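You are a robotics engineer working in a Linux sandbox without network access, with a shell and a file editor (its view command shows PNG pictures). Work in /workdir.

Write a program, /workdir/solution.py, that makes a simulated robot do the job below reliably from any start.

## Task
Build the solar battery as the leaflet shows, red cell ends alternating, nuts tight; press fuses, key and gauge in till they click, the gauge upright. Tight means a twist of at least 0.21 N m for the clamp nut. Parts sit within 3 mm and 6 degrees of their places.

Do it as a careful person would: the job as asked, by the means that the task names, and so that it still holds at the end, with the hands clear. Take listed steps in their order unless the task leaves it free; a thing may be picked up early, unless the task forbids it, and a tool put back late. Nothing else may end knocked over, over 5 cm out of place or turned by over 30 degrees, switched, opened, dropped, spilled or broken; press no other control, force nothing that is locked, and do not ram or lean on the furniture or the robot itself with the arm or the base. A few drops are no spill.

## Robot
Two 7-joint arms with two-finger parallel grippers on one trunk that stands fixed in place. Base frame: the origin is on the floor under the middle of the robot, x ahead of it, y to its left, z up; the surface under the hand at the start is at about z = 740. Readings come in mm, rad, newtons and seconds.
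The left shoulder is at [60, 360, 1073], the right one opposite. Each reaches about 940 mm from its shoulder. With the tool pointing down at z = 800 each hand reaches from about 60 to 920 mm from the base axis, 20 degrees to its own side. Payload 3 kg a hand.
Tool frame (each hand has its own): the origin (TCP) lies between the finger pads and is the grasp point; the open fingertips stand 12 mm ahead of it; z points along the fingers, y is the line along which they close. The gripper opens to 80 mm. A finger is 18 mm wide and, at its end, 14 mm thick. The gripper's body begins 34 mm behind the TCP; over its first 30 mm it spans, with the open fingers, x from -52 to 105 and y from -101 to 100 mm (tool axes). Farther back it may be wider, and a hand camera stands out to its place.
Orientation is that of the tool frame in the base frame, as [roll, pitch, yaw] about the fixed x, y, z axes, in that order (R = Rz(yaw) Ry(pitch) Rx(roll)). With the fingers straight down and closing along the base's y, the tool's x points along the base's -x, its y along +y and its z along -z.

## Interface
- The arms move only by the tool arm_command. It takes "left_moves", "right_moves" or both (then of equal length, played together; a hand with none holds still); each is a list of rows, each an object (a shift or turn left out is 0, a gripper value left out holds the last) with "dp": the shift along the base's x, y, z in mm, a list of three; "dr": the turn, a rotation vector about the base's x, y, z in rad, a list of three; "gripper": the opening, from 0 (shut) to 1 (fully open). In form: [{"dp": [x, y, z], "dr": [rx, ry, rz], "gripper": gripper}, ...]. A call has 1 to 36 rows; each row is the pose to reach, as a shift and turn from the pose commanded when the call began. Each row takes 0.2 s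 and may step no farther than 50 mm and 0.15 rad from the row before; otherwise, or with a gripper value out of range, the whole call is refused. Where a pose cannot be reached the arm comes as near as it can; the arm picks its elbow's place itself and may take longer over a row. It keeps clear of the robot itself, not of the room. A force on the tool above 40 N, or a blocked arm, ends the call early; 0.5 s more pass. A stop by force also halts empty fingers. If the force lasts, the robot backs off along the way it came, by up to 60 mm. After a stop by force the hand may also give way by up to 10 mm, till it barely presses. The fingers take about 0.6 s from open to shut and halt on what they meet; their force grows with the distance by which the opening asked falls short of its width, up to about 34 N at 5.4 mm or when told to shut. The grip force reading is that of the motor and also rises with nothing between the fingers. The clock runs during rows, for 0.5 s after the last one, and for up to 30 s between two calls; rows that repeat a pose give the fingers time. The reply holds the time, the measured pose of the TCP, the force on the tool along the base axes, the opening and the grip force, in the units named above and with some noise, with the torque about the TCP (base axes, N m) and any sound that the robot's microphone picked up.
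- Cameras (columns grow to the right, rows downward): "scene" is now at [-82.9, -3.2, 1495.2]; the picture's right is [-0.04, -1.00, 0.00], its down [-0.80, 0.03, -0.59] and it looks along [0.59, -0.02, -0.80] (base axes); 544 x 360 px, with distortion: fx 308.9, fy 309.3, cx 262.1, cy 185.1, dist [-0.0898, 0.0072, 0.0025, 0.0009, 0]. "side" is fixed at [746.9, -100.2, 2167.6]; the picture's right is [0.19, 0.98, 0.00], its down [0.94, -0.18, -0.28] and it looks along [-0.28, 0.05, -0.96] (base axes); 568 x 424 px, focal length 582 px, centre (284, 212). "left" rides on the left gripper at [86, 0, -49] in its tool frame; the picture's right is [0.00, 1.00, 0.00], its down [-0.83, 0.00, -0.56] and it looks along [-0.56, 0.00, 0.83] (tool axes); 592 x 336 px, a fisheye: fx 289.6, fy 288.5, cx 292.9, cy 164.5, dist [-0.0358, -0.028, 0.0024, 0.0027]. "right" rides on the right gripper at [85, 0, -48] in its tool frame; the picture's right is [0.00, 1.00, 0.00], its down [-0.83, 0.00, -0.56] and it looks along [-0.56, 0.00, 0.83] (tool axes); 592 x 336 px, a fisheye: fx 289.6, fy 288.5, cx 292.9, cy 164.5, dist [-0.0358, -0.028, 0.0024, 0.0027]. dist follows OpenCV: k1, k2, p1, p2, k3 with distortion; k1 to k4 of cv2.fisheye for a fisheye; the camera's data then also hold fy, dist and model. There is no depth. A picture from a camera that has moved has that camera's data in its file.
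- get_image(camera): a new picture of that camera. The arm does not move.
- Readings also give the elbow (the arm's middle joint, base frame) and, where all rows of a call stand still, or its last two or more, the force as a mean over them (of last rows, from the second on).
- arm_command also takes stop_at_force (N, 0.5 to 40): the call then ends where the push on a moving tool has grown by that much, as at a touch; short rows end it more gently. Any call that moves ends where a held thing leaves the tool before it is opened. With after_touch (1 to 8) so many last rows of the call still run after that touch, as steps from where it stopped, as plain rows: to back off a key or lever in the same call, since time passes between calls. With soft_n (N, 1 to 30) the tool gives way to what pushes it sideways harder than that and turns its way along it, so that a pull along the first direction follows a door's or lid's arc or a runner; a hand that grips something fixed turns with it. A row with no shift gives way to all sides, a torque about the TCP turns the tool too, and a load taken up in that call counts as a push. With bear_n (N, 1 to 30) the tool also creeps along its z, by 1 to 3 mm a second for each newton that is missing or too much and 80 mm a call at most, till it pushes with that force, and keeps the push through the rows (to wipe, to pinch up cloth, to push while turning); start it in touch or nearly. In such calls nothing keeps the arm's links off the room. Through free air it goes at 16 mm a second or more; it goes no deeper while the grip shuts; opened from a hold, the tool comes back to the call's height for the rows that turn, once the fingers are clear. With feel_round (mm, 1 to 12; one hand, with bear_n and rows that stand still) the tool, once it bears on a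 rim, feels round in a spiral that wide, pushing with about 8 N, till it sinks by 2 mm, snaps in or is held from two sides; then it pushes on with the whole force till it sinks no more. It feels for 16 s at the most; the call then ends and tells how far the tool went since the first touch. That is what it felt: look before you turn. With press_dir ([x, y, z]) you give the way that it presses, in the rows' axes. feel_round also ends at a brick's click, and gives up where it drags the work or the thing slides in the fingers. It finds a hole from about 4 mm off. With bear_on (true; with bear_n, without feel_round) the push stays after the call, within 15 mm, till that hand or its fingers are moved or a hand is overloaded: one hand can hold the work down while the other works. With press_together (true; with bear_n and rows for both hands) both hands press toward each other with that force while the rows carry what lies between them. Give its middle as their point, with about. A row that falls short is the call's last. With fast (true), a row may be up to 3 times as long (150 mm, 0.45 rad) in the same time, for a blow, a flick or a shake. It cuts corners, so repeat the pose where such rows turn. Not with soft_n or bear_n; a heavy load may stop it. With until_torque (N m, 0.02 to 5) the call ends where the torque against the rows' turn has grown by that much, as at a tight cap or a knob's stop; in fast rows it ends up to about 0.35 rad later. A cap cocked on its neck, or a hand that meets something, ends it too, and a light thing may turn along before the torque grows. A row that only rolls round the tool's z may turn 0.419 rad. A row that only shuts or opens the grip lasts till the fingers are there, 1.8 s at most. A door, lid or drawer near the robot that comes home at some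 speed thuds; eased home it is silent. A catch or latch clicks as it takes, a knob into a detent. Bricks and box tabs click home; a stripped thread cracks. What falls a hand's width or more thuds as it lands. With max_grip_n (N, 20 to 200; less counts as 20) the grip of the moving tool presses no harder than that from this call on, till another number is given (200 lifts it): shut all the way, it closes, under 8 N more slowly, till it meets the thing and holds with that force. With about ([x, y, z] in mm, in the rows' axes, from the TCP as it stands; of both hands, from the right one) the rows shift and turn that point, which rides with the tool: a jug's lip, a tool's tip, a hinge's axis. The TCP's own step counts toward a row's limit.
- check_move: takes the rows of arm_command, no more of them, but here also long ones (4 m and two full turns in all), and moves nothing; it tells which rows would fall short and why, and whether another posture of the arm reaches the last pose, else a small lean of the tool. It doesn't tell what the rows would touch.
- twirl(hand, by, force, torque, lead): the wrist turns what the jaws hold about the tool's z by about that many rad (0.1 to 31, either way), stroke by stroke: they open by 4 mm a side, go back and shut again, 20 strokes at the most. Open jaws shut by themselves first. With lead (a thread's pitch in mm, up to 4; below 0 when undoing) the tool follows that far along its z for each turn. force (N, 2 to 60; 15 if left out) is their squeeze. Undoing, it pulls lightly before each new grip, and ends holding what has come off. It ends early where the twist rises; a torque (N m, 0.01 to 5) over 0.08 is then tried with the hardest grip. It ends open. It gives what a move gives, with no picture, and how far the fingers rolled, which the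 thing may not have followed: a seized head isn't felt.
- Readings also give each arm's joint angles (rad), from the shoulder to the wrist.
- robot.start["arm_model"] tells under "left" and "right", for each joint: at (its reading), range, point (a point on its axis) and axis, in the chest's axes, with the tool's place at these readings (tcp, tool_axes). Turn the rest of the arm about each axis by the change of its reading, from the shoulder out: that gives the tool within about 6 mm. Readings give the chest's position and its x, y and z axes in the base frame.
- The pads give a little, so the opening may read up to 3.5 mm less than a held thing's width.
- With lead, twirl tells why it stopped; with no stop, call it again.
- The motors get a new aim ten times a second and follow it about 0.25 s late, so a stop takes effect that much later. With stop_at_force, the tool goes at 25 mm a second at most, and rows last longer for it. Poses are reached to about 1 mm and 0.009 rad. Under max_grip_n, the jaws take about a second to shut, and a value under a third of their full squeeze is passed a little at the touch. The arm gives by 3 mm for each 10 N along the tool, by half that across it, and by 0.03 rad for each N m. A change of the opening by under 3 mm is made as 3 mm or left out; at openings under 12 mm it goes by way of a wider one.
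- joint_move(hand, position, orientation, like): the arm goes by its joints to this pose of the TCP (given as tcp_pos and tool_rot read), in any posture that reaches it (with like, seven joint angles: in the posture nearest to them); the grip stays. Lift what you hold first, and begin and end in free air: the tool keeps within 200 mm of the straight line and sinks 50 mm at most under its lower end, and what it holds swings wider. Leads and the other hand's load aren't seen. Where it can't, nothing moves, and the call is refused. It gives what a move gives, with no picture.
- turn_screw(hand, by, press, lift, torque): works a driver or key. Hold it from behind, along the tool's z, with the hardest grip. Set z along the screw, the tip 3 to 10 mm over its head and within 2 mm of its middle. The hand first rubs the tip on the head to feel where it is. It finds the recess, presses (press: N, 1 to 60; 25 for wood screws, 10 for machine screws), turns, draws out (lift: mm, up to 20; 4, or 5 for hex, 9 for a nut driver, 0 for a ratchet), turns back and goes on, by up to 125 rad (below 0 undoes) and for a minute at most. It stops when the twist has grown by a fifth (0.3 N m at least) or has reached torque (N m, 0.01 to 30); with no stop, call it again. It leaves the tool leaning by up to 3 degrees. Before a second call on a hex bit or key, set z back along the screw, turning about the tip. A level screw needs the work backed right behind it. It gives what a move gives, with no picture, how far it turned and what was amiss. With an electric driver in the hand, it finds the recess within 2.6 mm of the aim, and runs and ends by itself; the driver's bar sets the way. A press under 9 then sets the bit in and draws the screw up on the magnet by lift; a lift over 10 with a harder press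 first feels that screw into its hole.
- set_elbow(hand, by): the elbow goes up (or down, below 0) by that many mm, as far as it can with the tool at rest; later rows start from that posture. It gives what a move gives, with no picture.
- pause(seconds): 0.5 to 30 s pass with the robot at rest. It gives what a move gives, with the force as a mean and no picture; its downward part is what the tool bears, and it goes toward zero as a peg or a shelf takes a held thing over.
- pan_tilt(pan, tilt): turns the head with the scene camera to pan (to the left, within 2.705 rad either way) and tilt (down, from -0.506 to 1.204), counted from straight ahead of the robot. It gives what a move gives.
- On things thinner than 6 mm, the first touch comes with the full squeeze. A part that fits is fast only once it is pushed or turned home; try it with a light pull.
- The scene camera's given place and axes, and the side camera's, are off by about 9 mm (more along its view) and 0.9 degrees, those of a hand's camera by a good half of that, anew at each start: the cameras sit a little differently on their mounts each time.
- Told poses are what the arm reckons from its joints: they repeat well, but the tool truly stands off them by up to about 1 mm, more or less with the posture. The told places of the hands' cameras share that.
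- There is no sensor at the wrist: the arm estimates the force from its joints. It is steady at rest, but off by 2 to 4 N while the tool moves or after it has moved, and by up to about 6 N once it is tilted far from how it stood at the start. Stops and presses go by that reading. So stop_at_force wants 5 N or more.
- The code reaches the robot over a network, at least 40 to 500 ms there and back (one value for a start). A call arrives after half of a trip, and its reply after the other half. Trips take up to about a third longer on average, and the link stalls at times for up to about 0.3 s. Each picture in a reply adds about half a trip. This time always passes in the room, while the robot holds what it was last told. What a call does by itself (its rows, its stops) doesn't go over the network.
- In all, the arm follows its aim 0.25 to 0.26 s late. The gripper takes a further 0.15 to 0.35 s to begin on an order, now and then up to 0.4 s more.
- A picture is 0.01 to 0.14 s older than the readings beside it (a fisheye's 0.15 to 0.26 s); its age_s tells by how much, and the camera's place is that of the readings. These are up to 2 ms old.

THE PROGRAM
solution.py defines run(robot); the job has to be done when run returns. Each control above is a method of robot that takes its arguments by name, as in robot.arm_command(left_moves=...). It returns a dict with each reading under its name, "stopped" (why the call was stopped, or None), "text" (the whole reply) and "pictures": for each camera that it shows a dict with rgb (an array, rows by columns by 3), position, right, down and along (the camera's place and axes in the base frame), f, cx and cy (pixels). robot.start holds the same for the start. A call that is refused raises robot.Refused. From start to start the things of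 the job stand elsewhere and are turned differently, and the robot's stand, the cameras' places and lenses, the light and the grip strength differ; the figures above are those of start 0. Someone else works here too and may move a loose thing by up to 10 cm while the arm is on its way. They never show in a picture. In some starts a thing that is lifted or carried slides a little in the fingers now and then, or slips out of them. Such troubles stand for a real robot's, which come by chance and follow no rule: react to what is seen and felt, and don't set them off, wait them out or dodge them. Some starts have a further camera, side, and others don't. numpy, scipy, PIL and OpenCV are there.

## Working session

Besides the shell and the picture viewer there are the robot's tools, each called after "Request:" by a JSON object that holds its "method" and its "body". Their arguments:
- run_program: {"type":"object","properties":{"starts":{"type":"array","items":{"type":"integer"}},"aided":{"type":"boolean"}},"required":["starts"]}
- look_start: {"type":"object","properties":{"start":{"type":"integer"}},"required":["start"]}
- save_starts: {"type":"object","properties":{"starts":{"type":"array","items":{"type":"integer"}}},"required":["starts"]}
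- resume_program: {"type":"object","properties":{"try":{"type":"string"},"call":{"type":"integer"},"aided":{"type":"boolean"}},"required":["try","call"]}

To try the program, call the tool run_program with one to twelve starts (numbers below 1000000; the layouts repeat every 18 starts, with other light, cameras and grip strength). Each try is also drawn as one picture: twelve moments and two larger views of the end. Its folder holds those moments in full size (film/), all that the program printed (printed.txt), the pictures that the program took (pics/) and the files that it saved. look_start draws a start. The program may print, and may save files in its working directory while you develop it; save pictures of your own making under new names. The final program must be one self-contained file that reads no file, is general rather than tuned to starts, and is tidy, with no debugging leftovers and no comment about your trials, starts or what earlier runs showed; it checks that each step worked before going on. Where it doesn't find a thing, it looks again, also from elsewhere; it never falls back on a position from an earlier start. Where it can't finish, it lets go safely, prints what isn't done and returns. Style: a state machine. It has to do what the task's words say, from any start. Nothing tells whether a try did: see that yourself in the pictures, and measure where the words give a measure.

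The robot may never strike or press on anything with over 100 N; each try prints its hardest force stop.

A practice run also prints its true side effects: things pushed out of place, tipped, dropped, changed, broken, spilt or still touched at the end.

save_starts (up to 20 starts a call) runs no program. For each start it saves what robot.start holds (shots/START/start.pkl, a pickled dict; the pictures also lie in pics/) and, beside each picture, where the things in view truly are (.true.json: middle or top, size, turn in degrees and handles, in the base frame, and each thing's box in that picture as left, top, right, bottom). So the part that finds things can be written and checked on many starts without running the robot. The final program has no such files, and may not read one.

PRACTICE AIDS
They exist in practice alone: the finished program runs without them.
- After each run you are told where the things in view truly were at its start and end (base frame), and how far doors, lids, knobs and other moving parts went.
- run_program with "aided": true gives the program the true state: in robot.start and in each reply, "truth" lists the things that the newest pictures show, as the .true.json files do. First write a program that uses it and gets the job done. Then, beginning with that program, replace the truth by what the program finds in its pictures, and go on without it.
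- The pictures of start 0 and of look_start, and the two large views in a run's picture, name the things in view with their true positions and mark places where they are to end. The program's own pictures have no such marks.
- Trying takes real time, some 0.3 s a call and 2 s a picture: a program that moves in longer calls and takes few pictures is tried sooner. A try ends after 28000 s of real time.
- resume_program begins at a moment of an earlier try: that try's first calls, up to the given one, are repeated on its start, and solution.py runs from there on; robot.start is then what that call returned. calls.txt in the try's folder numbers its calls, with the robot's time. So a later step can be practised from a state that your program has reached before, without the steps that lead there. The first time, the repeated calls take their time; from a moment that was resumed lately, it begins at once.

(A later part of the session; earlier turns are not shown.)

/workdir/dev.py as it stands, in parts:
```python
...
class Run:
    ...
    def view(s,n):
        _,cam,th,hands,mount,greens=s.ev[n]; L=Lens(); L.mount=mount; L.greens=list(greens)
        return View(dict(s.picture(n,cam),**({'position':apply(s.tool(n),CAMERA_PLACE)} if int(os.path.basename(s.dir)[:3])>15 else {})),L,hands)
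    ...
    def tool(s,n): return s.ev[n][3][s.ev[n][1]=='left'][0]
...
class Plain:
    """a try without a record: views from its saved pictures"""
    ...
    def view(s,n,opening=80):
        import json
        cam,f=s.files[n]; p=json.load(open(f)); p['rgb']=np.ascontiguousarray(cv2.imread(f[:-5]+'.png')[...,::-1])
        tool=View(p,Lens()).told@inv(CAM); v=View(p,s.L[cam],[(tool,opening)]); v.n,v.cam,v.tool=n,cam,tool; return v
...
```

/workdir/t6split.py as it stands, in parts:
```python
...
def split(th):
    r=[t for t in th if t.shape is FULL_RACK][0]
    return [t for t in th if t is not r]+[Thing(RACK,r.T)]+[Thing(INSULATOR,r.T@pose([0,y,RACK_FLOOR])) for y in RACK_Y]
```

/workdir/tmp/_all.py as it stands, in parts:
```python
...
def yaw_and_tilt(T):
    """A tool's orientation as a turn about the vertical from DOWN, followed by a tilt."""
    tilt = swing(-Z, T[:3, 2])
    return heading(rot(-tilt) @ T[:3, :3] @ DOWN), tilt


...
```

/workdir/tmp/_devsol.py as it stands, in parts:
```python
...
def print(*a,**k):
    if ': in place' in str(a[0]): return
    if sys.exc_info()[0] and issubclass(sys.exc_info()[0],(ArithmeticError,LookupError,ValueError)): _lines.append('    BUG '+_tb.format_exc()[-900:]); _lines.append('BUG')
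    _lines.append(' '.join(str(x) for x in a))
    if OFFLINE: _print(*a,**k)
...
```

Request:
{"method": "run_program", "body": {"starts": [160,143,144,145,146,147,148,149,150,151,152,178]}}

```text
start 160: the program ran to its end; ended at 1256 s after 606 calls; force stops 0; side effects: none; picture: runs/041_start160/film.png
truly, at the start (base frame, mm): battery cell middle [856.0, 448.0, 798.0], turned 18.0 degrees; battery cell middle [661.0, 461.0, 798.0], turned 147.0 degrees; battery cell middle [674.0, 237.0, 798.0], turned -100.0 degrees; battery cell middle [690.0, 313.0, 798.0], turned 166.0 degrees; insulating plate middle [566.0, 349.0, 782.0], turned -94.0 degrees; copper link middle [510.0, -416.0, 749.0], turned 25.0 degrees; insulating plate middle [562.0, 304.0, 782.0], turned -94.0 degrees; copper link middle [587.0, -319.0, 749.0], turned 142.0 degrees; insulating plate middle [559.0, 259.0, 782.0], turned -94.0 degrees; copper link middle [495.0, -220.0, 749.0], turned 64.0 degrees; red terminal middle [760.0, -145.0, 761.0], turned 36.0 degrees; black terminal middle [635.0, -146.0, 761.0], turned -51.0 degrees; pressure plate middle [463.0, 317.0, 746.0], turned -85.0 degrees; clamp nut middle [684.0, -407.0, 748.0], turned 31.0 degrees; clamp nut middle [507.0, -344.0, 748.0], turned -51.0 degrees; red fuse middle [763.0, -20.0, 744.0], turned -48.0 degrees
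truly, at the end (base frame, mm): battery cell middle [669.0, -17.0, 806.0], turned 90.0 degrees; battery cell middle [670.0, 72.0, 806.0], turned 90.0 degrees; battery cell middle [669.0, 116.0, 806.0], turned -90.0 degrees; battery cell middle [669.0, 28.0, 806.0], turned -90.0 degrees; insulating plate middle [669.0, 50.0, 785.0], turned -90.0 degrees; copper link middle [685.0, 6.0, 865.0], turned 89.0 degrees; insulating plate middle [669.0, 93.0, 785.0], turned -90.0 degrees; copper link middle [684.0, 94.0, 865.0], turned -90.0 degrees; insulating plate middle [669.0, 6.0, 785.0], turned -90.0 degrees; copper link middle [655.0, 51.0, 865.0], turned 89.0 degrees; red terminal middle [655.0, 116.0, 877.0], turned 35.0 degrees; black terminal middle [655.0, -16.0, 877.0], turned -51.0 degrees; pressure plate middle [669.0, 50.0, 881.0], turned -90.0 degrees; clamp nut middle [670.0, 160.0, 896.0], turned -1.0 degrees; clamp nut middle [669.0, -60.0, 896.0], turned -82.0 degrees; red fuse middle [590.0, 148.0, 777.0], turned -90.0 degrees
red fuse: in place and clicked
blue fuse: in place and clicked
yellow fuse: in place and clicked
key: in place and clicked
gauge: in place and clicked
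insulating plate: in place
insulating plate: in place
insulating plate: in place
cell: in place
cell: in place
cell: in place
cell: in place
link: in place
link: in place
link: in place
red terminal: in place
black terminal: in place
pressure plate: in place
nut: in place and tight
nut: in place and tight
the battery is built

start 143: the program ran to its end; ended at 1708 s after 725 calls; force stops 0; side effects: none; picture: runs/041_start143/film.png
truly, at the start (base frame, mm): battery cell middle [566.0, 475.0, 798.0], turned 120.0 degrees; battery cell middle [501.0, 214.0, 798.0], turned 93.0 degrees; battery cell middle [655.0, 265.0, 798.0], turned -125.0 degrees; battery cell middle [529.0, 406.0, 798.0], turned -172.0 degrees; insulating plate middle [358.0, 291.0, 782.0], turned -68.0 degrees; copper link middle [324.0, -292.0, 749.0], turned 98.0 degrees; insulating plate middle [375.0, 249.0, 782.0], turned -68.0 degrees; copper link middle [623.0, 51.0, 749.0], turned -131.0 degrees; insulating plate middle [393.0, 207.0, 782.0], turned -68.0 degrees; copper link middle [632.0, -211.0, 749.0], turned 98.0 degrees; red terminal middle [281.0, -158.0, 761.0], turned -139.0 degrees; black terminal middle [409.0, -364.0, 761.0], turned -15.0 degrees; pressure plate middle [305.0, 8.0, 746.0], turned -84.0 degrees; clamp nut middle [450.0, -448.0, 748.0], turned -8.0 degrees; clamp nut middle [627.0, -338.0, 748.0], turned 158.0 degrees; red fuse middle [318.0, -393.0, 744.0], turned -119.0 degrees
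truly, at the end (base frame, mm): battery cell middle [520.0, -22.0, 806.0], turned -90.0 degrees; battery cell middle [520.0, -67.0, 806.0], turned 90.0 degrees; battery cell middle [519.0, 66.0, 806.0], turned -90.0 degrees; battery cell middle [519.0, 22.0, 806.0], turned 90.0 degrees; insulating plate middle [520.0, 0.0, 785.0], turned -90.0 degrees; copper link middle [505.0, 0.0, 865.0], turned 90.0 degrees; insulating plate middle [519.0, 43.0, 785.0], turned -90.0 degrees; copper link middle [534.0, 44.0, 865.0], turned -90.0 degrees; insulating plate middle [519.0, -44.0, 785.0], turned -89.0 degrees; copper link middle [535.0, -45.0, 865.0], turned 90.0 degrees; red terminal middle [504.0, 65.0, 877.0], turned -79.0 degrees; black terminal middle [505.0, -66.0, 877.0], turned -15.0 degrees; pressure plate middle [520.0, 0.0, 881.0], turned -90.0 degrees; clamp nut middle [519.0, -110.0, 896.0], turned -38.0 degrees; clamp nut middle [519.0, 110.0, 896.0], turned 128.0 degrees; red fuse middle [439.0, 97.0, 777.0], turned 90.0 degrees
red fuse: in place and clicked
blue fuse: in place and clicked
yellow fuse: the left arm was stopped: stopped in row 6 (left hand): the held thing left the tool; the commanded pose is now the measured one
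yellow fuse: it does not click
yellow fuse: in place and clicked
key: the left arm was stopped: stopped in row 16 (left hand): the held thing left the tool; the commanded pose is now the measured one
key: in place and clicked
gauge: in place and clicked
insulating plate: in place
insulating plate: in place
insulating plate: in place
cell: in place
cell: in place
cell: in place
cell: in place
link: in place
link: in place
link: in place
red terminal: in place
black terminal: in place
pressure plate: in place
nut: in place and tight
nut: in place and tight
the battery is built

start 144: the program ran to its end; ended at 1630 s after 783 calls; force stops 0; side effects: none; picture: runs/041_start144/film.png
truly, at the start (base frame, mm): battery cell middle [319.0, 203.0, 798.0], turned -23.0 degrees; battery cell middle [402.0, 362.0, 798.0], turned 139.0 degrees; battery cell middle [584.0, 258.0, 798.0], turned 74.0 degrees; battery cell middle [509.0, 181.0, 798.0], turned -58.0 degrees; insulating plate middle [417.0, 275.0, 782.0], turned -92.0 degrees; copper link middle [606.0, -7.0, 749.0], turned -133.0 degrees; insulating plate middle [415.0, 230.0, 782.0], turned -92.0 degrees; copper link middle [283.0, 52.0, 749.0], turned 96.0 degrees; insulating plate middle [413.0, 185.0, 782.0], turned -92.0 degrees; copper link middle [462.0, -184.0, 749.0], turned -8.0 degrees; red terminal middle [440.0, -258.0, 761.0], turned -73.0 degrees; black terminal middle [418.0, -328.0, 761.0], turned -132.0 degrees; pressure plate middle [342.0, 13.0, 746.0], turned -91.0 degrees; clamp nut middle [458.0, -466.0, 748.0], turned 126.0 degrees; clamp nut middle [684.0, -277.0, 748.0], turned -178.0 degrees; red fuse middle [583.0, -472.0, 744.0], turned 82.0 degrees
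truly, at the end (base frame, mm): battery cell middle [520.0, -22.0, 806.0], turned -90.0 degrees; battery cell middle [519.0, 22.0, 806.0], turned 90.0 degrees; battery cell middle [520.0, -67.0, 806.0], turned 90.0 degrees; battery cell middle [519.0, 65.0, 806.0], turned -90.0 degrees; insulating plate middle [520.0, 44.0, 785.0], turned -90.0 degrees; copper link middle [505.0, 0.0, 865.0], turned 90.0 degrees; insulating plate middle [519.0, 0.0, 785.0], turned 90.0 degrees; copper link middle [535.0, 44.0, 865.0], turned 90.0 degrees; insulating plate middle [519.0, -44.0, 785.0], turned -90.0 degrees; copper link middle [535.0, -44.0, 865.0], turned 90.0 degrees; red terminal middle [505.0, 65.0, 877.0], turned -74.0 degrees; black terminal middle [505.0, -66.0, 877.0], turned -131.0 degrees; pressure plate middle [519.0, -1.0, 881.0], turned -90.0 degrees; clamp nut middle [519.0, 110.0, 896.0], turned 96.0 degrees; clamp nut middle [519.0, -110.0, 896.0], turned 151.0 degrees; red fuse middle [439.0, 97.0, 777.0], turned 90.0 degrees
red fuse: the red fuse is not where it was
red fuse: the right arm was stopped: stopped in row 6 (right hand): the held thing left the tool; the commanded pose is now the measured one
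red fuse: the red fuse is not where it was
red fuse: in place and clicked
blue fuse: in place and clicked
yellow fuse: in place and clicked
key: in place and clicked
gauge: in place and clicked
insulating plate: in place
insulating plate: in place
insulating plate: in place
cell: the left arm was stopped: stopped in row 8 (left hand): the held thing left the tool; the commanded pose is now the measured one
cell: in place
cell: the right arm was stopped: stopped in row 5 (right hand): the held thing left the tool; the commanded pose is now the measured one
cell: in place
cell: in place
cell: in place
link: in place
link: in place
link: in place
red terminal: in place
black terminal: in place
pressure plate: in place
nut: in place and tight
nut: in place and tight
the battery is built

start 145: the program ran to its end; ended at 1026 s after 515 calls; force stops 0; side effects: none; picture: runs/041_start145/film.png
truly, at the start (base frame, mm): battery cell middle [580.0, 462.0, 798.0], turned -173.0 degrees; battery cell middle [707.0, 40.0, 798.0], turned 35.0 degrees; battery cell middle [603.0, 231.0, 798.0], turned 110.0 degrees; battery cell middle [692.0, 377.0, 798.0], turned 169.0 degrees; insulating plate middle [492.0, 329.0, 782.0], turned -99.0 degrees; copper link middle [463.0, -299.0, 749.0], turned -16.0 degrees; insulating plate middle [485.0, 285.0, 782.0], turned -99.0 degrees; copper link middle [487.0, -216.0, 749.0], turned 105.0 degrees; insulating plate middle [478.0, 240.0, 782.0], turned -99.0 degrees; copper link middle [801.0, -392.0, 749.0], turned -69.0 degrees; red terminal middle [441.0, -174.0, 761.0], turned 112.0 degrees; black terminal middle [710.0, -196.0, 761.0], turned -13.0 degrees; pressure plate middle [410.0,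 54.0, 746.0], turned 88.0 degrees; clamp nut middle [651.0, -493.0, 748.0], turned -6.0 degrees; clamp nut middle [389.0, -209.0, 748.0], turned -116.0 degrees; red fuse middle [492.0, -478.0, 744.0], turned -127.0 degrees
truly, at the end (base frame, mm): battery cell middle [580.0, 462.0, 798.0], turned -173.0 degrees; battery cell middle [707.0, 40.0, 798.0], turned 35.0 degrees; battery cell middle [603.0, 231.0, 798.0], turned 110.0 degrees; battery cell middle [692.0, 377.0, 798.0], turned 169.0 degrees; insulating plate middle [492.0, 329.0, 782.0], turned -99.0 degrees; copper link middle [463.0, -299.0, 749.0], turned -16.0 degrees; insulating plate middle [485.0, 285.0, 782.0], turned -99.0 degrees; copper link middle [487.0, -216.0, 749.0], turned 105.0 degrees; insulating plate middle [478.0, 240.0, 782.0], turned -99.0 degrees; copper link middle [801.0, -392.0, 749.0], turned -69.0 degrees; red terminal middle [441.0, -174.0, 761.0], turned 112.0 degrees; black terminal middle [710.0, -196.0, 761.0], turned -13.0 degrees; pressure plate middle [410.0, 54.0, 746.0], turned 88.0 degrees; clamp nut middle [651.0, -493.0, 748.0], turned -6.0 degrees; clamp nut middle [389.0, -209.0, 748.0], turned -116.0 degrees; red fuse middle [540.0, 98.0, 777.0], turned -90.0 degrees
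red fuse: the left hand met something on its way to the red fuse
red fuse: the right arm was stopped: stopped in row 4 (right hand): the held thing left the tool; the commanded pose is now the measured one
red fuse: in place and clicked
blue fuse: in place and clicked
yellow fuse: the right arm was stopped: stopped in row 33 (right hand): the held thing left the tool; the commanded pose is now the measured one
yellow fuse: it is nowhere to be seen
yellow fuse: it is nowhere to be seen
yellow fuse: it is nowhere to be seen
yellow fuse: it is nowhere to be seen
yellow fuse: it is nowhere to be seen
yellow fuse: it is nowhere to be seen
yellow fuse: it is nowhere to be seen
not done: yellow fuse, key, gauge, insulating plate, insulating plate, insulating plate, cell, cell, cell, cell, link, link, link, red terminal, black terminal, pressure plate, nut, nut

start 146: the program ran to its end; ended at 1581 s after 668 calls; force stops 0; side effects: none; picture: runs/041_start146/film.png
truly, at the start (base frame, mm): battery cell middle [639.0, 82.0, 798.0], turned -1.0 degrees; battery cell middle [574.0, 182.0, 798.0], turned -26.0 degrees; battery cell middle [440.0, 351.0, 798.0], turned 146.0 degrees; battery cell middle [735.0, 227.0, 798.0], turned -138.0 degrees; insulating plate middle [352.0, 229.0, 782.0], turned -79.0 degrees; copper link middle [430.0, -448.0, 749.0], turned -174.0 degrees; insulating plate middle [361.0, 185.0, 782.0], turned -79.0 degrees; copper link middle [527.0, -235.0, 749.0], turned -87.0 degrees; insulating plate middle [369.0, 140.0, 782.0], turned -79.0 degrees; copper link middle [451.0, -242.0, 749.0], turned -136.0 degrees; red terminal middle [479.0, -322.0, 761.0], turned 85.0 degrees; black terminal middle [322.0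, -272.0, 761.0], turned -145.0 degrees; pressure plate middle [371.0, -43.0, 746.0], turned -97.0 degrees; clamp nut middle [367.0, -201.0, 748.0], turned 0.0 degrees; clamp nut middle [373.0, -286.0, 748.0], turned -170.0 degrees; red fuse middle [327.0, -126.0, 751.0], turned -97.0 degrees
truly, at the end (base frame, mm): battery cell middle [570.0, -116.0, 806.0], turned 90.0 degrees; battery cell middle [570.0, 16.0, 806.0], turned -90.0 degrees; battery cell middle [570.0, -27.0, 806.0], turned 90.0 degrees; battery cell middle [570.0, -72.0, 806.0], turned -90.0 degrees; insulating plate middle [569.0, -94.0, 785.0], turned 90.0 degrees; copper link middle [585.0, -94.0, 865.0], turned -90.0 degrees; insulating plate middle [570.0, -50.0, 785.0], turned -91.0 degrees; copper link middle [585.0, -6.0, 865.0], turned -90.0 degrees; insulating plate middle [570.0, -6.0, 785.0], turned -90.0 degrees; copper link middle [555.0, -49.0, 865.0], turned -90.0 degrees; red terminal middle [556.0, 17.0, 877.0], turned 84.0 degrees; black terminal middle [556.0, -116.0, 877.0], turned -25.0 degrees; pressure plate middle [570.0, -50.0, 881.0], turned -90.0 degrees; clamp nut middle [570.0, 60.0, 896.0], turned -27.0 degrees; clamp nut middle [570.0, -160.0, 896.0], turned -15.0 degrees; red fuse middle [490.0, 49.0, 777.0], turned 90.0 degrees
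red fuse: in place and clicked
blue fuse: the left hand met something on its way to the blue fuse
blue fuse: in place and clicked
yellow fuse: in place and clicked
key: in place and clicked
gauge: in place and clicked
insulating plate: in place
insulating plate: in place
insulating plate: in place
cell: in place
cell: in place
cell: in place
cell: in place
link: in place
link: in place
link: in place
red terminal: in place
black terminal: in place
pressure plate: in place
nut: in place and tight
nut: in place and tight
the battery is built

start 147: the program ran to its end; ended at 1349 s after 599 calls; force stops 0; side effects: none; picture: runs/041_start147/film.png
truly, at the start (base frame, mm): battery cell middle [656.0, 310.0, 798.0], turned 113.0 degrees; battery cell middle [346.0, 537.0, 798.0], turned -90.0 degrees; battery cell middle [764.0, 524.0, 798.0], turned -136.0 degrees; battery cell middle [685.0, 582.0, 798.0], turned -41.0 degrees; insulating plate middle [502.0, 383.0, 782.0], turned -63.0 degrees; copper link middle [524.0, -260.0, 749.0], turned -67.0 degrees; insulating plate middle [522.0, 343.0, 782.0], turned -63.0 degrees; copper link middle [416.0, -378.0, 749.0], turned -3.0 degrees; insulating plate middle [543.0, 303.0, 782.0], turned -63.0 degrees; copper link middle [554.0, -402.0, 749.0], turned -29.0 degrees; red terminal middle [397.0, -90.0, 761.0], turned 81.0 degrees; black terminal middle [413.0, 25.0, 761.0], turned 129.0 degrees; pressure plate middle [356.0, 196.0, 746.0], turned 93.0 degrees; clamp nut middle [688.0, -208.0, 748.0], turned -122.0 degrees; clamp nut middle [612.0, -328.0, 748.0], turned -113.0 degrees; red fuse middle [507.0, -170.0, 744.0], turned 112.0 degrees
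truly, at the end (base frame, mm): battery cell middle [570.0, 122.0, 806.0], turned 90.0 degrees; battery cell middle [569.0, 78.0, 806.0], turned -90.0 degrees; battery cell middle [570.0, 34.0, 806.0], turned 90.0 degrees; battery cell middle [569.0, 166.0, 806.0], turned -90.0 degrees; insulating plate middle [569.0, 56.0, 785.0], turned -90.0 degrees; copper link middle [555.0, 101.0, 865.0], turned -90.0 degrees; insulating plate middle [570.0, 144.0, 785.0], turned -90.0 degrees; copper link middle [585.0, 56.0, 865.0], turned 90.0 degrees; insulating plate middle [570.0, 100.0, 785.0], turned -90.0 degrees; copper link middle [585.0, 145.0, 865.0], turned 90.0 degrees; red terminal middle [555.0, 165.0, 877.0], turned 81.0 degrees; black terminal middle [556.0, 33.0, 877.0], turned 127.0 degrees; pressure plate middle [571.0, 99.0, 881.0], turned -90.0 degrees; clamp nut middle [570.0, -10.0, 896.0], turned -149.0 degrees; clamp nut middle [570.0, 210.0, 896.0], turned -138.0 degrees; red fuse middle [490.0, 198.0, 777.0], turned 90.0 degrees
red fuse: in place and clicked
blue fuse: in place and clicked
yellow fuse: in place and clicked
key: in place and clicked
gauge: in place and clicked
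insulating plate: in place
insulating plate: in place
insulating plate: in place
cell: in place
cell: in place
cell: in place
cell: in place
link: in place
link: in place
link: in place
red terminal: in place
black terminal: in place
pressure plate: in place
nut: in place and tight
nut: in place and tight
the battery is built

start 148: the program ran to its end; ended at 1396 s after 642 calls; force stops 0; side effects: none; picture: runs/041_start148/film.png
truly, at the start (base frame, mm): battery cell middle [756.0, 428.0, 798.0], turned 35.0 degrees; battery cell middle [664.0, 361.0, 798.0], turned -102.0 degrees; battery cell middle [655.0, 420.0, 798.0], turned -60.0 degrees; battery cell middle [715.0, 654.0, 798.0], turned -124.0 degrees; insulating plate middle [517.0, 508.0, 782.0], turned -105.0 degrees; copper link middle [510.0, -32.0, 749.0], turned -12.0 degrees; insulating plate middle [505.0, 464.0, 782.0], turned -105.0 degrees; copper link middle [496.0, -98.0, 749.0], turned 135.0 degrees; insulating plate middle [493.0, 421.0, 782.0], turned -105.0 degrees; copper link middle [505.0, -223.0, 749.0], turned 176.0 degrees; red terminal middle [489.0, -321.0, 761.0], turned 5.0 degrees; black terminal middle [365.0, 50.0, 761.0], turned -173.0 degrees; pressure plate middle [449.0, 139.0, 746.0], turned -94.0 degrees; clamp nut middle [608.0, -299.0, 748.0], turned 180.0 degrees; clamp nut middle [432.0, -105.0, 748.0], turned 103.0 degrees; red fuse middle [560.0, -142.0, 744.0], turned 44.0 degrees
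truly, at the end (base frame, mm): battery cell middle [620.0, 128.0, 806.0], turned -90.0 degrees; battery cell middle [620.0, 173.0, 806.0], turned 90.0 degrees; battery cell middle [620.0, 217.0, 806.0], turned -90.0 degrees; battery cell middle [620.0, 84.0, 806.0], turned 90.0 degrees; insulating plate middle [620.0, 150.0, 785.0], turned 89.0 degrees; copper link middle [636.0, 106.0, 865.0], turned -90.0 degrees; insulating plate middle [620.0, 194.0, 785.0], turned 90.0 degrees; copper link middle [634.0, 195.0, 865.0], turned 90.0 degrees; insulating plate middle [620.0, 106.0, 785.0], turned -90.0 degrees; copper link middle [605.0, 151.0, 865.0], turned -90.0 degrees; red terminal middle [606.0, 217.0, 877.0], turned 6.0 degrees; black terminal middle [606.0, 84.0, 877.0], turned -173.0 degrees; pressure plate middle [620.0, 150.0, 881.0], turned -90.0 degrees; clamp nut middle [620.0, 40.0, 896.0], turned 148.0 degrees; clamp nut middle [620.0, 260.0, 896.0], turned 73.0 degrees; red fuse middle [540.0, 248.0, 777.0], turned -90.0 degrees
red fuse: in place and clicked
blue fuse: in place and clicked
yellow fuse: in place and clicked
key: in place and clicked
gauge: in place and clicked
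insulating plate: in place
insulating plate: in place
insulating plate: in place
cell: in place
cell: in place
cell: in place
cell: in place
link: in place
link: in place
link: in place
red terminal: in place
black terminal: in place
pressure plate: in place
nut: in place and tight
nut: in place and tight
the battery is built

start 149: the program ran to its end; ended at 1435 s after 655 calls; force stops 0; side effects: none; picture: runs/041_start149/film.png
truly, at the start (base frame, mm): battery cell middle [566.0, 379.0, 798.0], turned -122.0 degrees; battery cell middle [358.0, 354.0, 798.0], turned 60.0 degrees; battery cell middle [723.0, 554.0, 798.0], turned -124.0 degrees; battery cell middle [502.0, 548.0, 798.0], turned -58.0 degrees; insulating plate middle [449.0, 448.0, 782.0], turned -81.0 degrees; copper link middle [445.0, -217.0, 749.0], turned 111.0 degrees; insulating plate middle [455.0, 404.0, 782.0], turned -81.0 degrees; copper link middle [516.0, -324.0, 749.0], turned 128.0 degrees; insulating plate middle [462.0, 359.0, 782.0], turned -81.0 degrees; copper link middle [516.0, -133.0, 749.0], turned -130.0 degrees; red terminal middle [640.0, 103.0, 761.0], turned -24.0 degrees; black terminal middle [528.0, -70.0, 761.0], turned -39.0 degrees; pressure plate middle [361.0, 139.0, 746.0], turned -102.0 degrees; clamp nut middle [333.0, -139.0, 748.0], turned -84.0 degrees; clamp nut middle [672.0, -201.0, 748.0], turned -23.0 degrees; red fuse middle [460.0, -65.0, 744.0], turned -31.0 degrees
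truly, at the end (base frame, mm): battery cell middle [570.0, 217.0, 806.0], turned -90.0 degrees; battery cell middle [570.0, 84.0, 806.0], turned 90.0 degrees; battery cell middle [570.0, 128.0, 806.0], turned -90.0 degrees; battery cell middle [570.0, 172.0, 806.0], turned 90.0 degrees; insulating plate middle [570.0, 150.0, 785.0], turned -90.0 degrees; copper link middle [585.0, 105.0, 865.0], turned 90.0 degrees; insulating plate middle [570.0, 194.0, 785.0], turned -90.0 degrees; copper link middle [555.0, 150.0, 865.0], turned 90.0 degrees; insulating plate middle [570.0, 106.0, 785.0], turned -90.0 degrees; copper link middle [586.0, 194.0, 865.0], turned -90.0 degrees; red terminal middle [556.0, 217.0, 877.0], turned -21.0 degrees; black terminal middle [555.0, 83.0, 877.0], turned -33.0 degrees; pressure plate middle [570.0, 149.0, 881.0], turned -90.0 degrees; clamp nut middle [570.0, 260.0, 896.0], turned -113.0 degrees; clamp nut middle [570.0, 40.0, 896.0], turned -50.0 degrees; red fuse middle [490.0, 248.0, 777.0], turned -90.0 degrees
red fuse: in place and clicked
blue fuse: in place and clicked
yellow fuse: in place and clicked
key: in place and clicked
gauge: in place and clicked
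insulating plate: in place
insulating plate: in place
insulating plate: in place
cell: in place
cell: in place
cell: in place
cell: in place
link: in place
link: in place
link: in place
red terminal: in place
black terminal: in place
pressure plate: the pressure plate is not where it was
pressure plate: in place
nut: in place and tight
nut: in place and tight
the battery is built

start 150: the program ran to its end; ended at 1670 s after 659 calls; force stops 0; side effects: none; picture: runs/041_start150/film.png
truly, at the start (base frame, mm): battery cell middle [651.0, 71.0, 798.0], turned -156.0 degrees; battery cell middle [437.0, 364.0, 798.0], turned 81.0 degrees; battery cell middle [405.0, 275.0, 798.0], turned 102.0 degrees; battery cell middle [623.0, 389.0, 798.0], turned 168.0 degrees; insulating plate middle [606.0, 290.0, 782.0], turned -112.0 degrees; copper link middle [354.0, -357.0, 749.0], turned 179.0 degrees; insulating plate middle [589.0, 248.0, 782.0], turned -112.0 degrees; copper link middle [523.0, -262.0, 749.0], turned 23.0 degrees; insulating plate middle [572.0, 207.0, 782.0], turned -112.0 degrees; copper link middle [792.0, -249.0, 749.0], turned -177.0 degrees; red terminal middle [580.0, -417.0, 761.0], turned 65.0 degrees; black terminal middle [456.0, -358.0, 761.0], turned -145.0 degrees; pressure plate middle [388.0, 42.0, 746.0], turned -95.0 degrees; clamp nut middle [372.0, -300.0, 748.0], turned 51.0 degrees; clamp nut middle [714.0, -432.0, 748.0], turned -66.0 degrees; red fuse middle [522.0, -355.0, 744.0], turned 69.0 degrees
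truly, at the end (base frame, mm): battery cell middle [570.0, 67.0, 806.0], turned -90.0 degrees; battery cell middle [570.0, -22.0, 806.0], turned -90.0 degrees; battery cell middle [569.0, -66.0, 806.0], turned 90.0 degrees; battery cell middle [569.0, 23.0, 806.0], turned 90.0 degrees; insulating plate middle [570.0, -44.0, 785.0], turned 90.0 degrees; copper link middle [555.0, 0.0, 865.0], turned -90.0 degrees; insulating plate middle [569.0, 0.0, 785.0], turned -90.0 degrees; copper link middle [585.0, 46.0, 865.0], turned 90.0 degrees; insulating plate middle [570.0, 44.0, 785.0], turned -90.0 degrees; copper link middle [585.0, -45.0, 865.0], turned -90.0 degrees; red terminal middle [555.0, 67.0, 877.0], turned 53.0 degrees; black terminal middle [555.0, -66.0, 877.0], turned -146.0 degrees; pressure plate middle [570.0, 0.0, 881.0], turned -90.0 degrees; clamp nut middle [569.0, -110.0, 896.0], turned 18.0 degrees; clamp nut middle [570.0, 110.0, 896.0], turned -96.0 degrees; red fuse middle [490.0, 98.0, 777.0], turned 90.0 degrees
red fuse: in place and clicked
blue fuse: in place and clicked
yellow fuse: in place and clicked
key: in place and clicked
gauge: it does not click
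gauge: in place and clicked
insulating plate: in place
insulating plate: in place
insulating plate: in place
cell: in place
cell: in place
cell: in place
cell: in place
link: in place
link: in place
link: in place
red terminal: in place
black terminal: in place
pressure plate: in place
nut: in place and tight
nut: in place and tight
the battery is built

start 151: the program ran to its end; ended at 1364 s after 623 calls; force stops 0; side effects: none; picture: runs/041_start151/film.png
truly, at the start (base frame, mm): battery cell middle [623.0, 106.0, 798.0], turned 167.0 degrees; battery cell middle [298.0, 224.0, 798.0], turned -26.0 degrees; battery cell middle [461.0, 492.0, 798.0], turned -63.0 degrees; battery cell middle [509.0, 204.0, 798.0], turned -51.0 degrees; insulating plate middle [393.0, 286.0, 782.0], turned -85.0 degrees; copper link middle [672.0, -250.0, 749.0], turned 61.0 degrees; insulating plate middle [397.0, 241.0, 782.0], turned -85.0 degrees; copper link middle [447.0, -199.0, 749.0], turned -28.0 degrees; insulating plate middle [402.0, 196.0, 782.0], turned -85.0 degrees; copper link middle [488.0, -266.0, 749.0], turned 59.0 degrees; red terminal middle [626.0, -208.0, 761.0], turned -93.0 degrees; black terminal middle [357.0, -294.0, 761.0], turned 37.0 degrees; pressure plate middle [285.0, 35.0, 746.0], turned -90.0 degrees; clamp nut middle [402.0, -351.0, 748.0], turned -158.0 degrees; clamp nut middle [462.0, -408.0, 748.0], turned 114.0 degrees; red fuse middle [307.0, -143.0, 744.0], turned -88.0 degrees
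truly, at the end (base frame, mm): battery cell middle [519.0, 22.0, 806.0], turned 90.0 degrees; battery cell middle [519.0, -65.0, 806.0], turned 90.0 degrees; battery cell middle [519.0, -21.0, 806.0], turned -90.0 degrees; battery cell middle [519.0, 67.0, 806.0], turned -90.0 degrees; insulating plate middle [520.0, 44.0, 785.0], turned -90.0 degrees; copper link middle [534.0, -42.0, 865.0], turned 90.0 degrees; insulating plate middle [520.0, 0.0, 785.0], turned 90.0 degrees; copper link middle [504.0, 1.0, 865.0], turned -91.0 degrees; insulating plate middle [519.0, -44.0, 785.0], turned -90.0 degrees; copper link middle [534.0, 45.0, 865.0], turned 90.0 degrees; red terminal middle [505.0, 67.0, 877.0], turned -93.0 degrees; black terminal middle [505.0, -65.0, 877.0], turned -173.0 degrees; pressure plate middle [519.0, 1.0, 881.0], turned -90.0 degrees; clamp nut middle [519.0, -109.0, 896.0], turned 173.0 degrees; clamp nut middle [519.0, 111.0, 896.0], turned 116.0 degrees; red fuse middle [439.0, 99.0, 777.0], turned -90.0 degrees
red fuse: in place and clicked
blue fuse: in place and clicked
yellow fuse: in place and clicked
key: in place and clicked
gauge: in place and clicked
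insulating plate: in place
insulating plate: in place
insulating plate: in place
cell: in place
cell: in place
cell: in place
cell: in place
link: in place
link: in place
link: in place
red terminal: in place
black terminal: in place
pressure plate: in place
nut: in place and tight
nut: in place and tight
the battery is built

start 152: the program ran to its end; ended at 1769 s after 840 calls; force stops 0; side effects: none; picture: runs/041_start152/film.png
truly, at the start (base frame, mm): battery cell middle [679.0, 59.0, 798.0], turned -175.0 degrees; battery cell middle [552.0, 315.0, 798.0], turned 86.0 degrees; battery cell middle [326.0, 391.0, 798.0], turned 67.0 degrees; battery cell middle [638.0, 536.0, 798.0], turned -97.0 degrees; insulating plate middle [416.0, 481.0, 782.0], turned -80.0 degrees; copper link middle [431.0, -67.0, 749.0], turned -107.0 degrees; insulating plate middle [424.0, 437.0, 782.0], turned -80.0 degrees; copper link middle [759.0, -161.0, 749.0], turned 126.0 degrees; insulating plate middle [432.0, 393.0, 782.0], turned -80.0 degrees; copper link middle [388.0, -284.0, 749.0], turned -132.0 degrees; red terminal middle [386.0, -30.0, 761.0], turned 26.0 degrees; black terminal middle [402.0, -212.0, 761.0], turned -10.0 degrees; pressure plate middle [345.0, 186.0, 746.0], turned -93.0 degrees; clamp nut middle [336.0, -33.0, 748.0], turned -94.0 degrees; clamp nut middle [434.0, -359.0, 748.0], turned 120.0 degrees; red fuse middle [449.0, -289.0, 744.0], turned -96.0 degrees
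truly, at the end (base frame, mm): battery cell middle [570.0, 84.0, 806.0], turned 90.0 degrees; battery cell middle [570.0, 171.0, 806.0], turned 90.0 degrees; battery cell middle [570.0, 127.0, 806.0], turned -90.0 degrees; battery cell middle [570.0, 216.0, 806.0], turned -90.0 degrees; insulating plate middle [570.0, 194.0, 785.0], turned -90.0 degrees; copper link middle [586.0, 194.0, 865.0], turned -90.0 degrees; insulating plate middle [570.0, 150.0, 785.0], turned 90.0 degrees; copper link middle [586.0, 106.0, 865.0], turned 90.0 degrees; insulating plate middle [570.0, 106.0, 785.0], turned 90.0 degrees; copper link middle [556.0, 150.0, 865.0], turned -90.0 degrees; red terminal middle [556.0, 216.0, 877.0], turned 26.0 degrees; black terminal middle [555.0, 83.0, 877.0], turned -14.0 degrees; pressure plate middle [570.0, 150.0, 881.0], turned -90.0 degrees; clamp nut middle [570.0, 260.0, 896.0], turned -124.0 degrees; clamp nut middle [570.0, 40.0, 896.0], turned 90.0 degrees; red fuse middle [490.0, 248.0, 777.0], turned 89.0 degrees
red fuse: in place and clicked
blue fuse: in place and clicked
yellow fuse: in place and clicked
key: in place and clicked
gauge: the right arm was stopped: stopped in row 7 (right hand): the held thing left the tool; the commanded pose is now the measured one
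gauge: in place and clicked
insulating plate: in place
insulating plate: in place
insulating plate: in place
cell: in place
cell: the left arm was stopped: stopped in row 6 (left hand): the held thing left the tool; the commanded pose is now the measured one
cell: in place
cell: in place
cell: the left arm was stopped: stopped in row 5 (left hand): the held thing left the tool; the commanded pose is now the measured one
cell: in place
link: in place
link: in place
link: in place
red terminal: in place
black terminal: in place
pressure plate: in place
nut: in place and tight
nut: in place and tight
the battery is built

start 178: the program ran to its end; ended at 1491 s after 640 calls; force stops 0; side effects: none; picture: runs/041_start178/film.png
truly, at the start (base frame, mm): battery cell middle [856.0, 448.0, 798.0], turned 18.0 degrees; battery cell middle [661.0, 461.0, 798.0], turned 147.0 degrees; battery cell middle [674.0, 237.0, 798.0], turned -100.0 degrees; battery cell middle [690.0, 313.0, 798.0], turned 166.0 degrees; insulating plate middle [566.0, 349.0, 782.0], turned -94.0 degrees; copper link middle [510.0, -416.0, 749.0], turned 25.0 degrees; insulating plate middle [562.0, 304.0, 782.0], turned -94.0 degrees; copper link middle [587.0, -319.0, 749.0], turned 142.0 degrees; insulating plate middle [559.0, 259.0, 782.0], turned -94.0 degrees; copper link middle [495.0, -220.0, 749.0], turned 64.0 degrees; red terminal middle [760.0, -145.0, 761.0], turned 36.0 degrees; black terminal middle [635.0, -146.0, 761.0], turned -51.0 degrees; pressure plate middle [463.0, 317.0, 746.0], turned -85.0 degrees; clamp nut middle [684.0, -407.0, 748.0], turned 31.0 degrees; clamp nut middle [507.0, -344.0, 748.0], turned -51.0 degrees; red fuse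 middle [763.0, -20.0, 744.0], turned -48.0 degrees
truly, at the end (base frame, mm): battery cell middle [669.0, -17.0, 806.0], turned 90.0 degrees; battery cell middle [668.0, 72.0, 806.0], turned 90.0 degrees; battery cell middle [669.0, 115.0, 806.0], turned -90.0 degrees; battery cell middle [668.0, 27.0, 806.0], turned -90.0 degrees; insulating plate middle [668.0, 49.0, 785.0], turned -90.0 degrees; copper link middle [685.0, 5.0, 865.0], turned 90.0 degrees; insulating plate middle [669.0, 93.0, 785.0], turned -90.0 degrees; copper link middle [684.0, 94.0, 865.0], turned -90.0 degrees; insulating plate middle [669.0, 5.0, 785.0], turned -91.0 degrees; copper link middle [654.0, 50.0, 865.0], turned 90.0 degrees; red terminal middle [654.0, 116.0, 877.0], turned 36.0 degrees; black terminal middle [654.0, -18.0, 877.0], turned -51.0 degrees; pressure plate middle [669.0, 48.0, 881.0], turned -90.0 degrees; clamp nut middle [669.0, 159.0, 896.0], turned 5.0 degrees; clamp nut middle [669.0, -61.0, 896.0], turned -77.0 degrees; red fuse middle [589.0, 148.0, 777.0], turned -90.0 degrees
red fuse: in place and clicked
blue fuse: in place and clicked
yellow fuse: in place and clicked
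key: in place and clicked
gauge: in place and clicked
insulating plate: in place
insulating plate: in place
insulating plate: it does not sit in its place
insulating plate: in place
cell: in place
cell: in place
cell: in place
cell: in place
link: in place
link: in place
link: in place
red terminal: in place
black terminal: in place
pressure plate: in place
nut: in place and tight
nut: in place and tight
the battery is built
```

```bash
cd /workdir
ls runs/041_start145/film; ls runs/041_start145/pics | grep png | grep -v true | tr '\n' ' '
```

```text
00_0s.png
01_25s.png
02_64s.png
03_119s.png
04_173s.png
05_219s.png
06_330s.png
07_419s.png
08_579s.png
09_717s.png
10_935s.png
11_1026s.png
000_left.png 000_right.png 000_scene.png 000_side.png 002_right.png 005_right.png 007_right.png 010_right.png 012_right.png 014_right.png 018_right.png 021_right.png 023_right.png 026_right.png 029_left.png 031_left.png 033_left.png 038_left.png 040_left.png 043_left.png 045_left.png 050_left.png 053_left.png 055_left.png 058_right.png 060_right.png 064_right.png 066_right.png 074_right.png 076_left.png 078_left.png 086_right.png 092_right.png 094_right.png 097_right.png 099_right.png 102_right.png 104_right.png 107_right.png 110_right.png 112_right.png 118_right.png 120_right.png 123_right.png 125_right.png 127_right.png 130_right.png 132_right.png 134_right.png 136_right.png 139_right.png 141_right.png 144_right.png 146_right.png 150_right.png 152_left.png 154_left.png 157_left.png 162_left.png 169_left.png 174_left.png 176_left.png 182_right.png 184_right.png 186_right.png 189_right.png 191_right.png 194_right.png 196_right.png 199_right.png 202_left.png 204_left.png 207_left.png 211_left.png 217_left.png 219_left.png 221_left.png 223_left.png 226_left.png 228_left.png 234_left.png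 236_left.png 240_right.png 242_right.png 245_right.png 247_right.png 250_right.png 256_right.png 258_right.png 260_right.png 262_right.png 265_right.png 267_right.png 271_right.png 273_left.png 275_left.png 278_left.png 282_left.png 288_left.png 290_left.png 298_left.png 301_left.png 304_right.png 306_right.png 309_right.png 311_right.png 317_right.png 321_right.png 323_right.png 325_right.png 327_right.png 329_right.png 332_right.png 334_right.png 336_right.png 338_left.png 340_left.png 342_left.png 345_left.png 347_left.png 350_left.png 354_right.png 357_right.png 362_right.png 364_right.png 366_right.png 368_right.png 370_right.png 372_right.png 374_right.png 376_left.png 378_left.png 381_left.png 384_left.png 386_left.png 388_left.png 391_right.png 393_right.png 395_right.png 397_right.png 400_right.png 402_right.png 404_right.png 406_right.png 408_right.png 410_left.png 412_left.png 414_left.png 417_left.png 419_left.png 421_left.png 425_right.png 427_right.png 429_right.png 433_right.png 435_right.png 437_right.png 439_right.png 441_right.png 443_right.png 445_left.png 448_left.png 450_left.png 453_left.png 455_left.png 457_left.png 461_right.png 465_right.png 469_right.png 471_right.png 473_right.png 475_right.png 477_right.png 479_right.png 481_right.png 483_left.png 485_left.png 487_left.png 491_left.png 493_left.png 497_left.png 500_right.png 502_right.png 504_right.png 506_right.png 508_right.png 510_right.png 512_right.png 514_right.png 517_right.png 519_left.png 521_left.png 523_left.png 526_left.png 528_left.png 530_left.png 533_right.png 535_right.png 537_right.png 539_right.png 541_right.png 544_right.png 546_right.png 548_right.png 550_right.png 552_left.png 554_left.png 556_left.png 559_left.png 561_left.png 563_left.png 
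```

View /workdir/runs/041_start145/film.png

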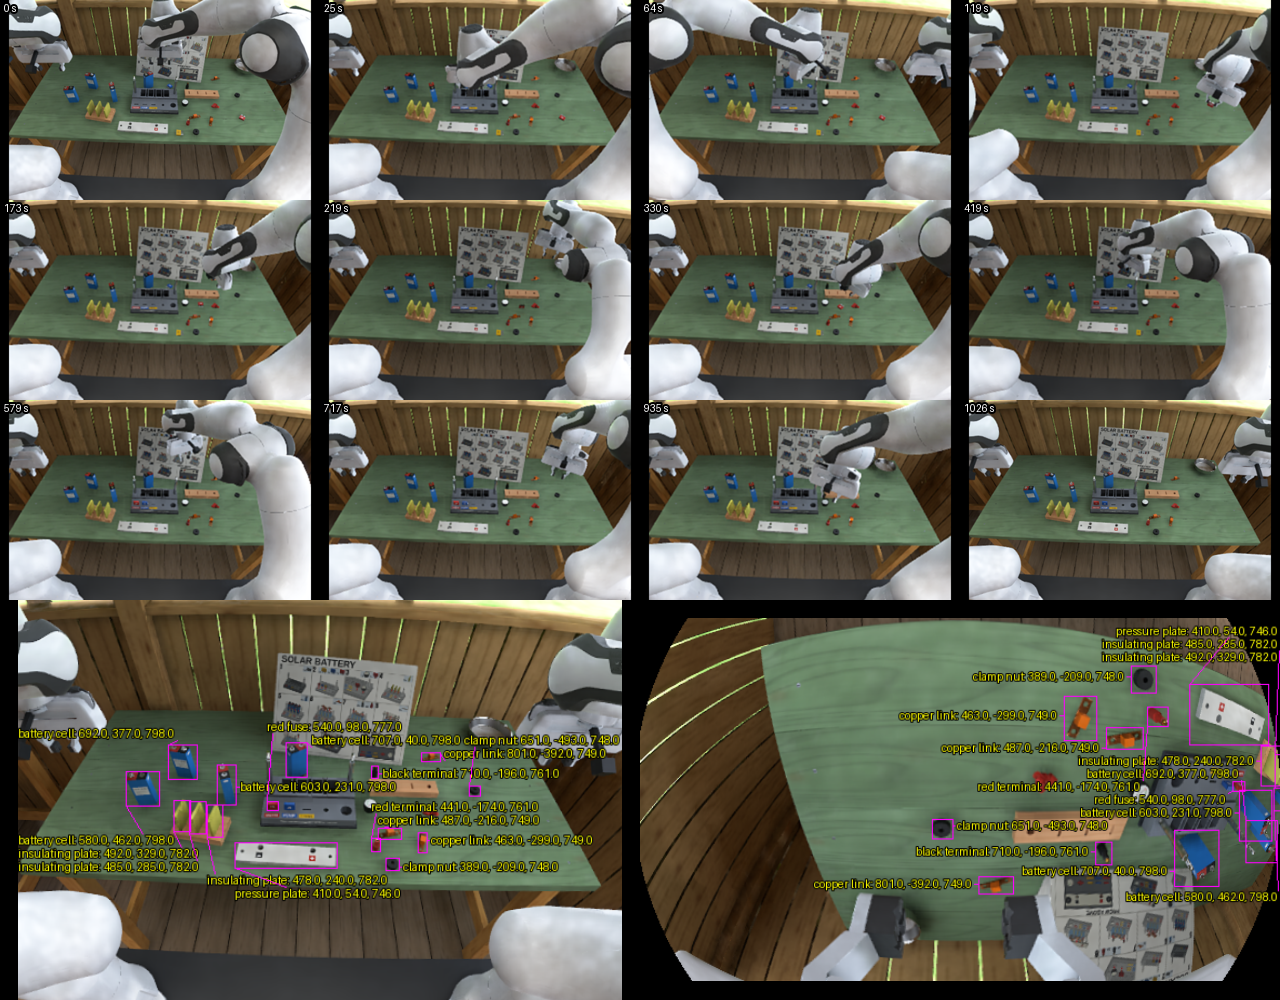

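```bash
cd /workdir && export OMP_NUM_THREADS=1 OPENBLAS_NUM_THREADS=1; cat > t77.py <<'E'
from mksnap import *
R=Plain(sys.argv[1]); ims=[]
for n in map(int,sys.argv[2:]):
    v=R.view(n); print(n,v.cam,v.tool[:3,3].round(),v.tool[:3,2].round(2),round(np.degrees(yaw_and_tilt(v.tool)[0])))
    ims.append(lab(np.ascontiguousarray(np.clip(v.image,0,255).astype(np.uint8)[::-1,::-1]),f'{n} {v.cam}'))
ims+=[0*ims[0]]*(-len(ims)%3)
cv2.imwrite('tmp/a.png',np.vstack([np.hstack(ims[i:i+3]) for i in range(0,len(ims),3)])[...,::-1])
E
python3 t77.py 041_start145 309 311 317 321 323 325 332 334 336
```

```text
309 right [ 386. -128.  755.] [ 0.02  0.3  -0.95] 85
311 right [ 386. -128.  755.] [ 0.02  0.31 -0.95] 85
317 right [409.   0. 944.] [-0.1   0.11 -0.99] -46
321 right [402. -47. 944.] [-0.13 -0.07 -0.99] 29
323 right [445. -66. 944.] [ 0.03 -0.14 -0.99] 103
325 right [ 429. -394.  954.] [-0.38 -0.21 -0.9 ] 29
332 right [ 721. -154.  952.] [-0.22 -0.11 -0.97] 29
334 right [ 590. -134.  954.] [-0.37 -0.21 -0.9 ] 29
336 right [ 428. -133.  955.] [-0.37 -0.21 -0.9 ] 29
```

View /workdir/tmp/a.png

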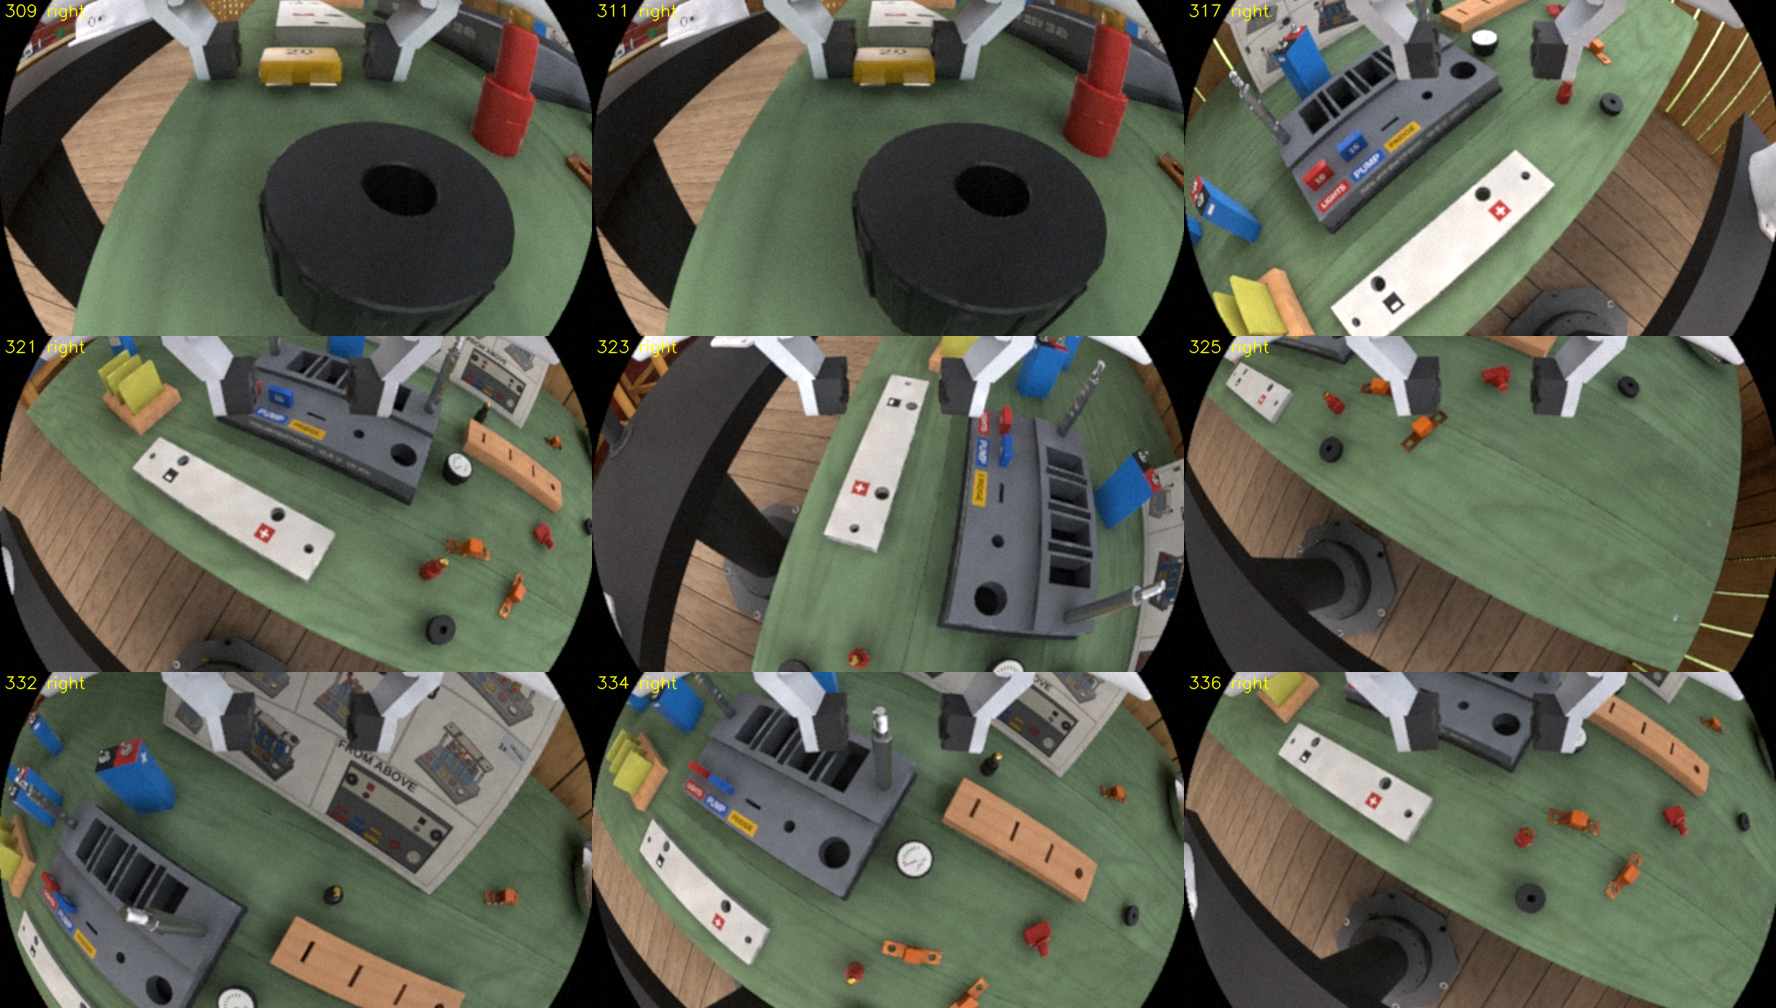

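```bash
cd /workdir && sed -n 258,285p runs/041_start145/calls.txt | tr '\n' ';'; echo; python3 - <<'E'
import glob,os
ns=sorted(int(os.path.basename(f)[:3]) for f in glob.glob('runs/041_start145/pics/*.png') if os.path.basename(f)[:3]!='000')
calls=[int(l.split()[0]) for l in open('runs/041_start145/calls.txt') if 'get_image' in l]
print(len(ns),len(calls),[(a,b) for a,b in zip(ns,calls) if 300<a<326])
E
```

```text
258 514.1 s arm_command;259 515.2 s arm_command;260 517.5 s arm_command;261 517.8 s get_image;262 519.7 s arm_command;263 520.0 s get_image;264 525.9 s arm_command;265 530.1 s arm_command;266 530.3 s get_image;267 532.0 s arm_command;268 532.2 s get_image;269 533.7 s arm_command;270 536.3 s arm_command;271 536.6 s get_image;272 538.7 s arm_command;273 539.0 s get_image;274 541.2 s arm_command;275 548.4 s arm_command;276 550.2 s arm_command;277 555.0 s arm_command;278 555.3 s get_image;279 556.6 s arm_command;280 558.5 s joint_move;281 561.9 s arm_command;282 562.1 s get_image;283 565.5 s arm_command;284 565.7 s get_image;285 571.0 s arm_command;
207 207 [(301, 263), (304, 266), (306, 268), (309, 271), (311, 273), (317, 278), (321, 282), (323, 284), (325, 286)]
```

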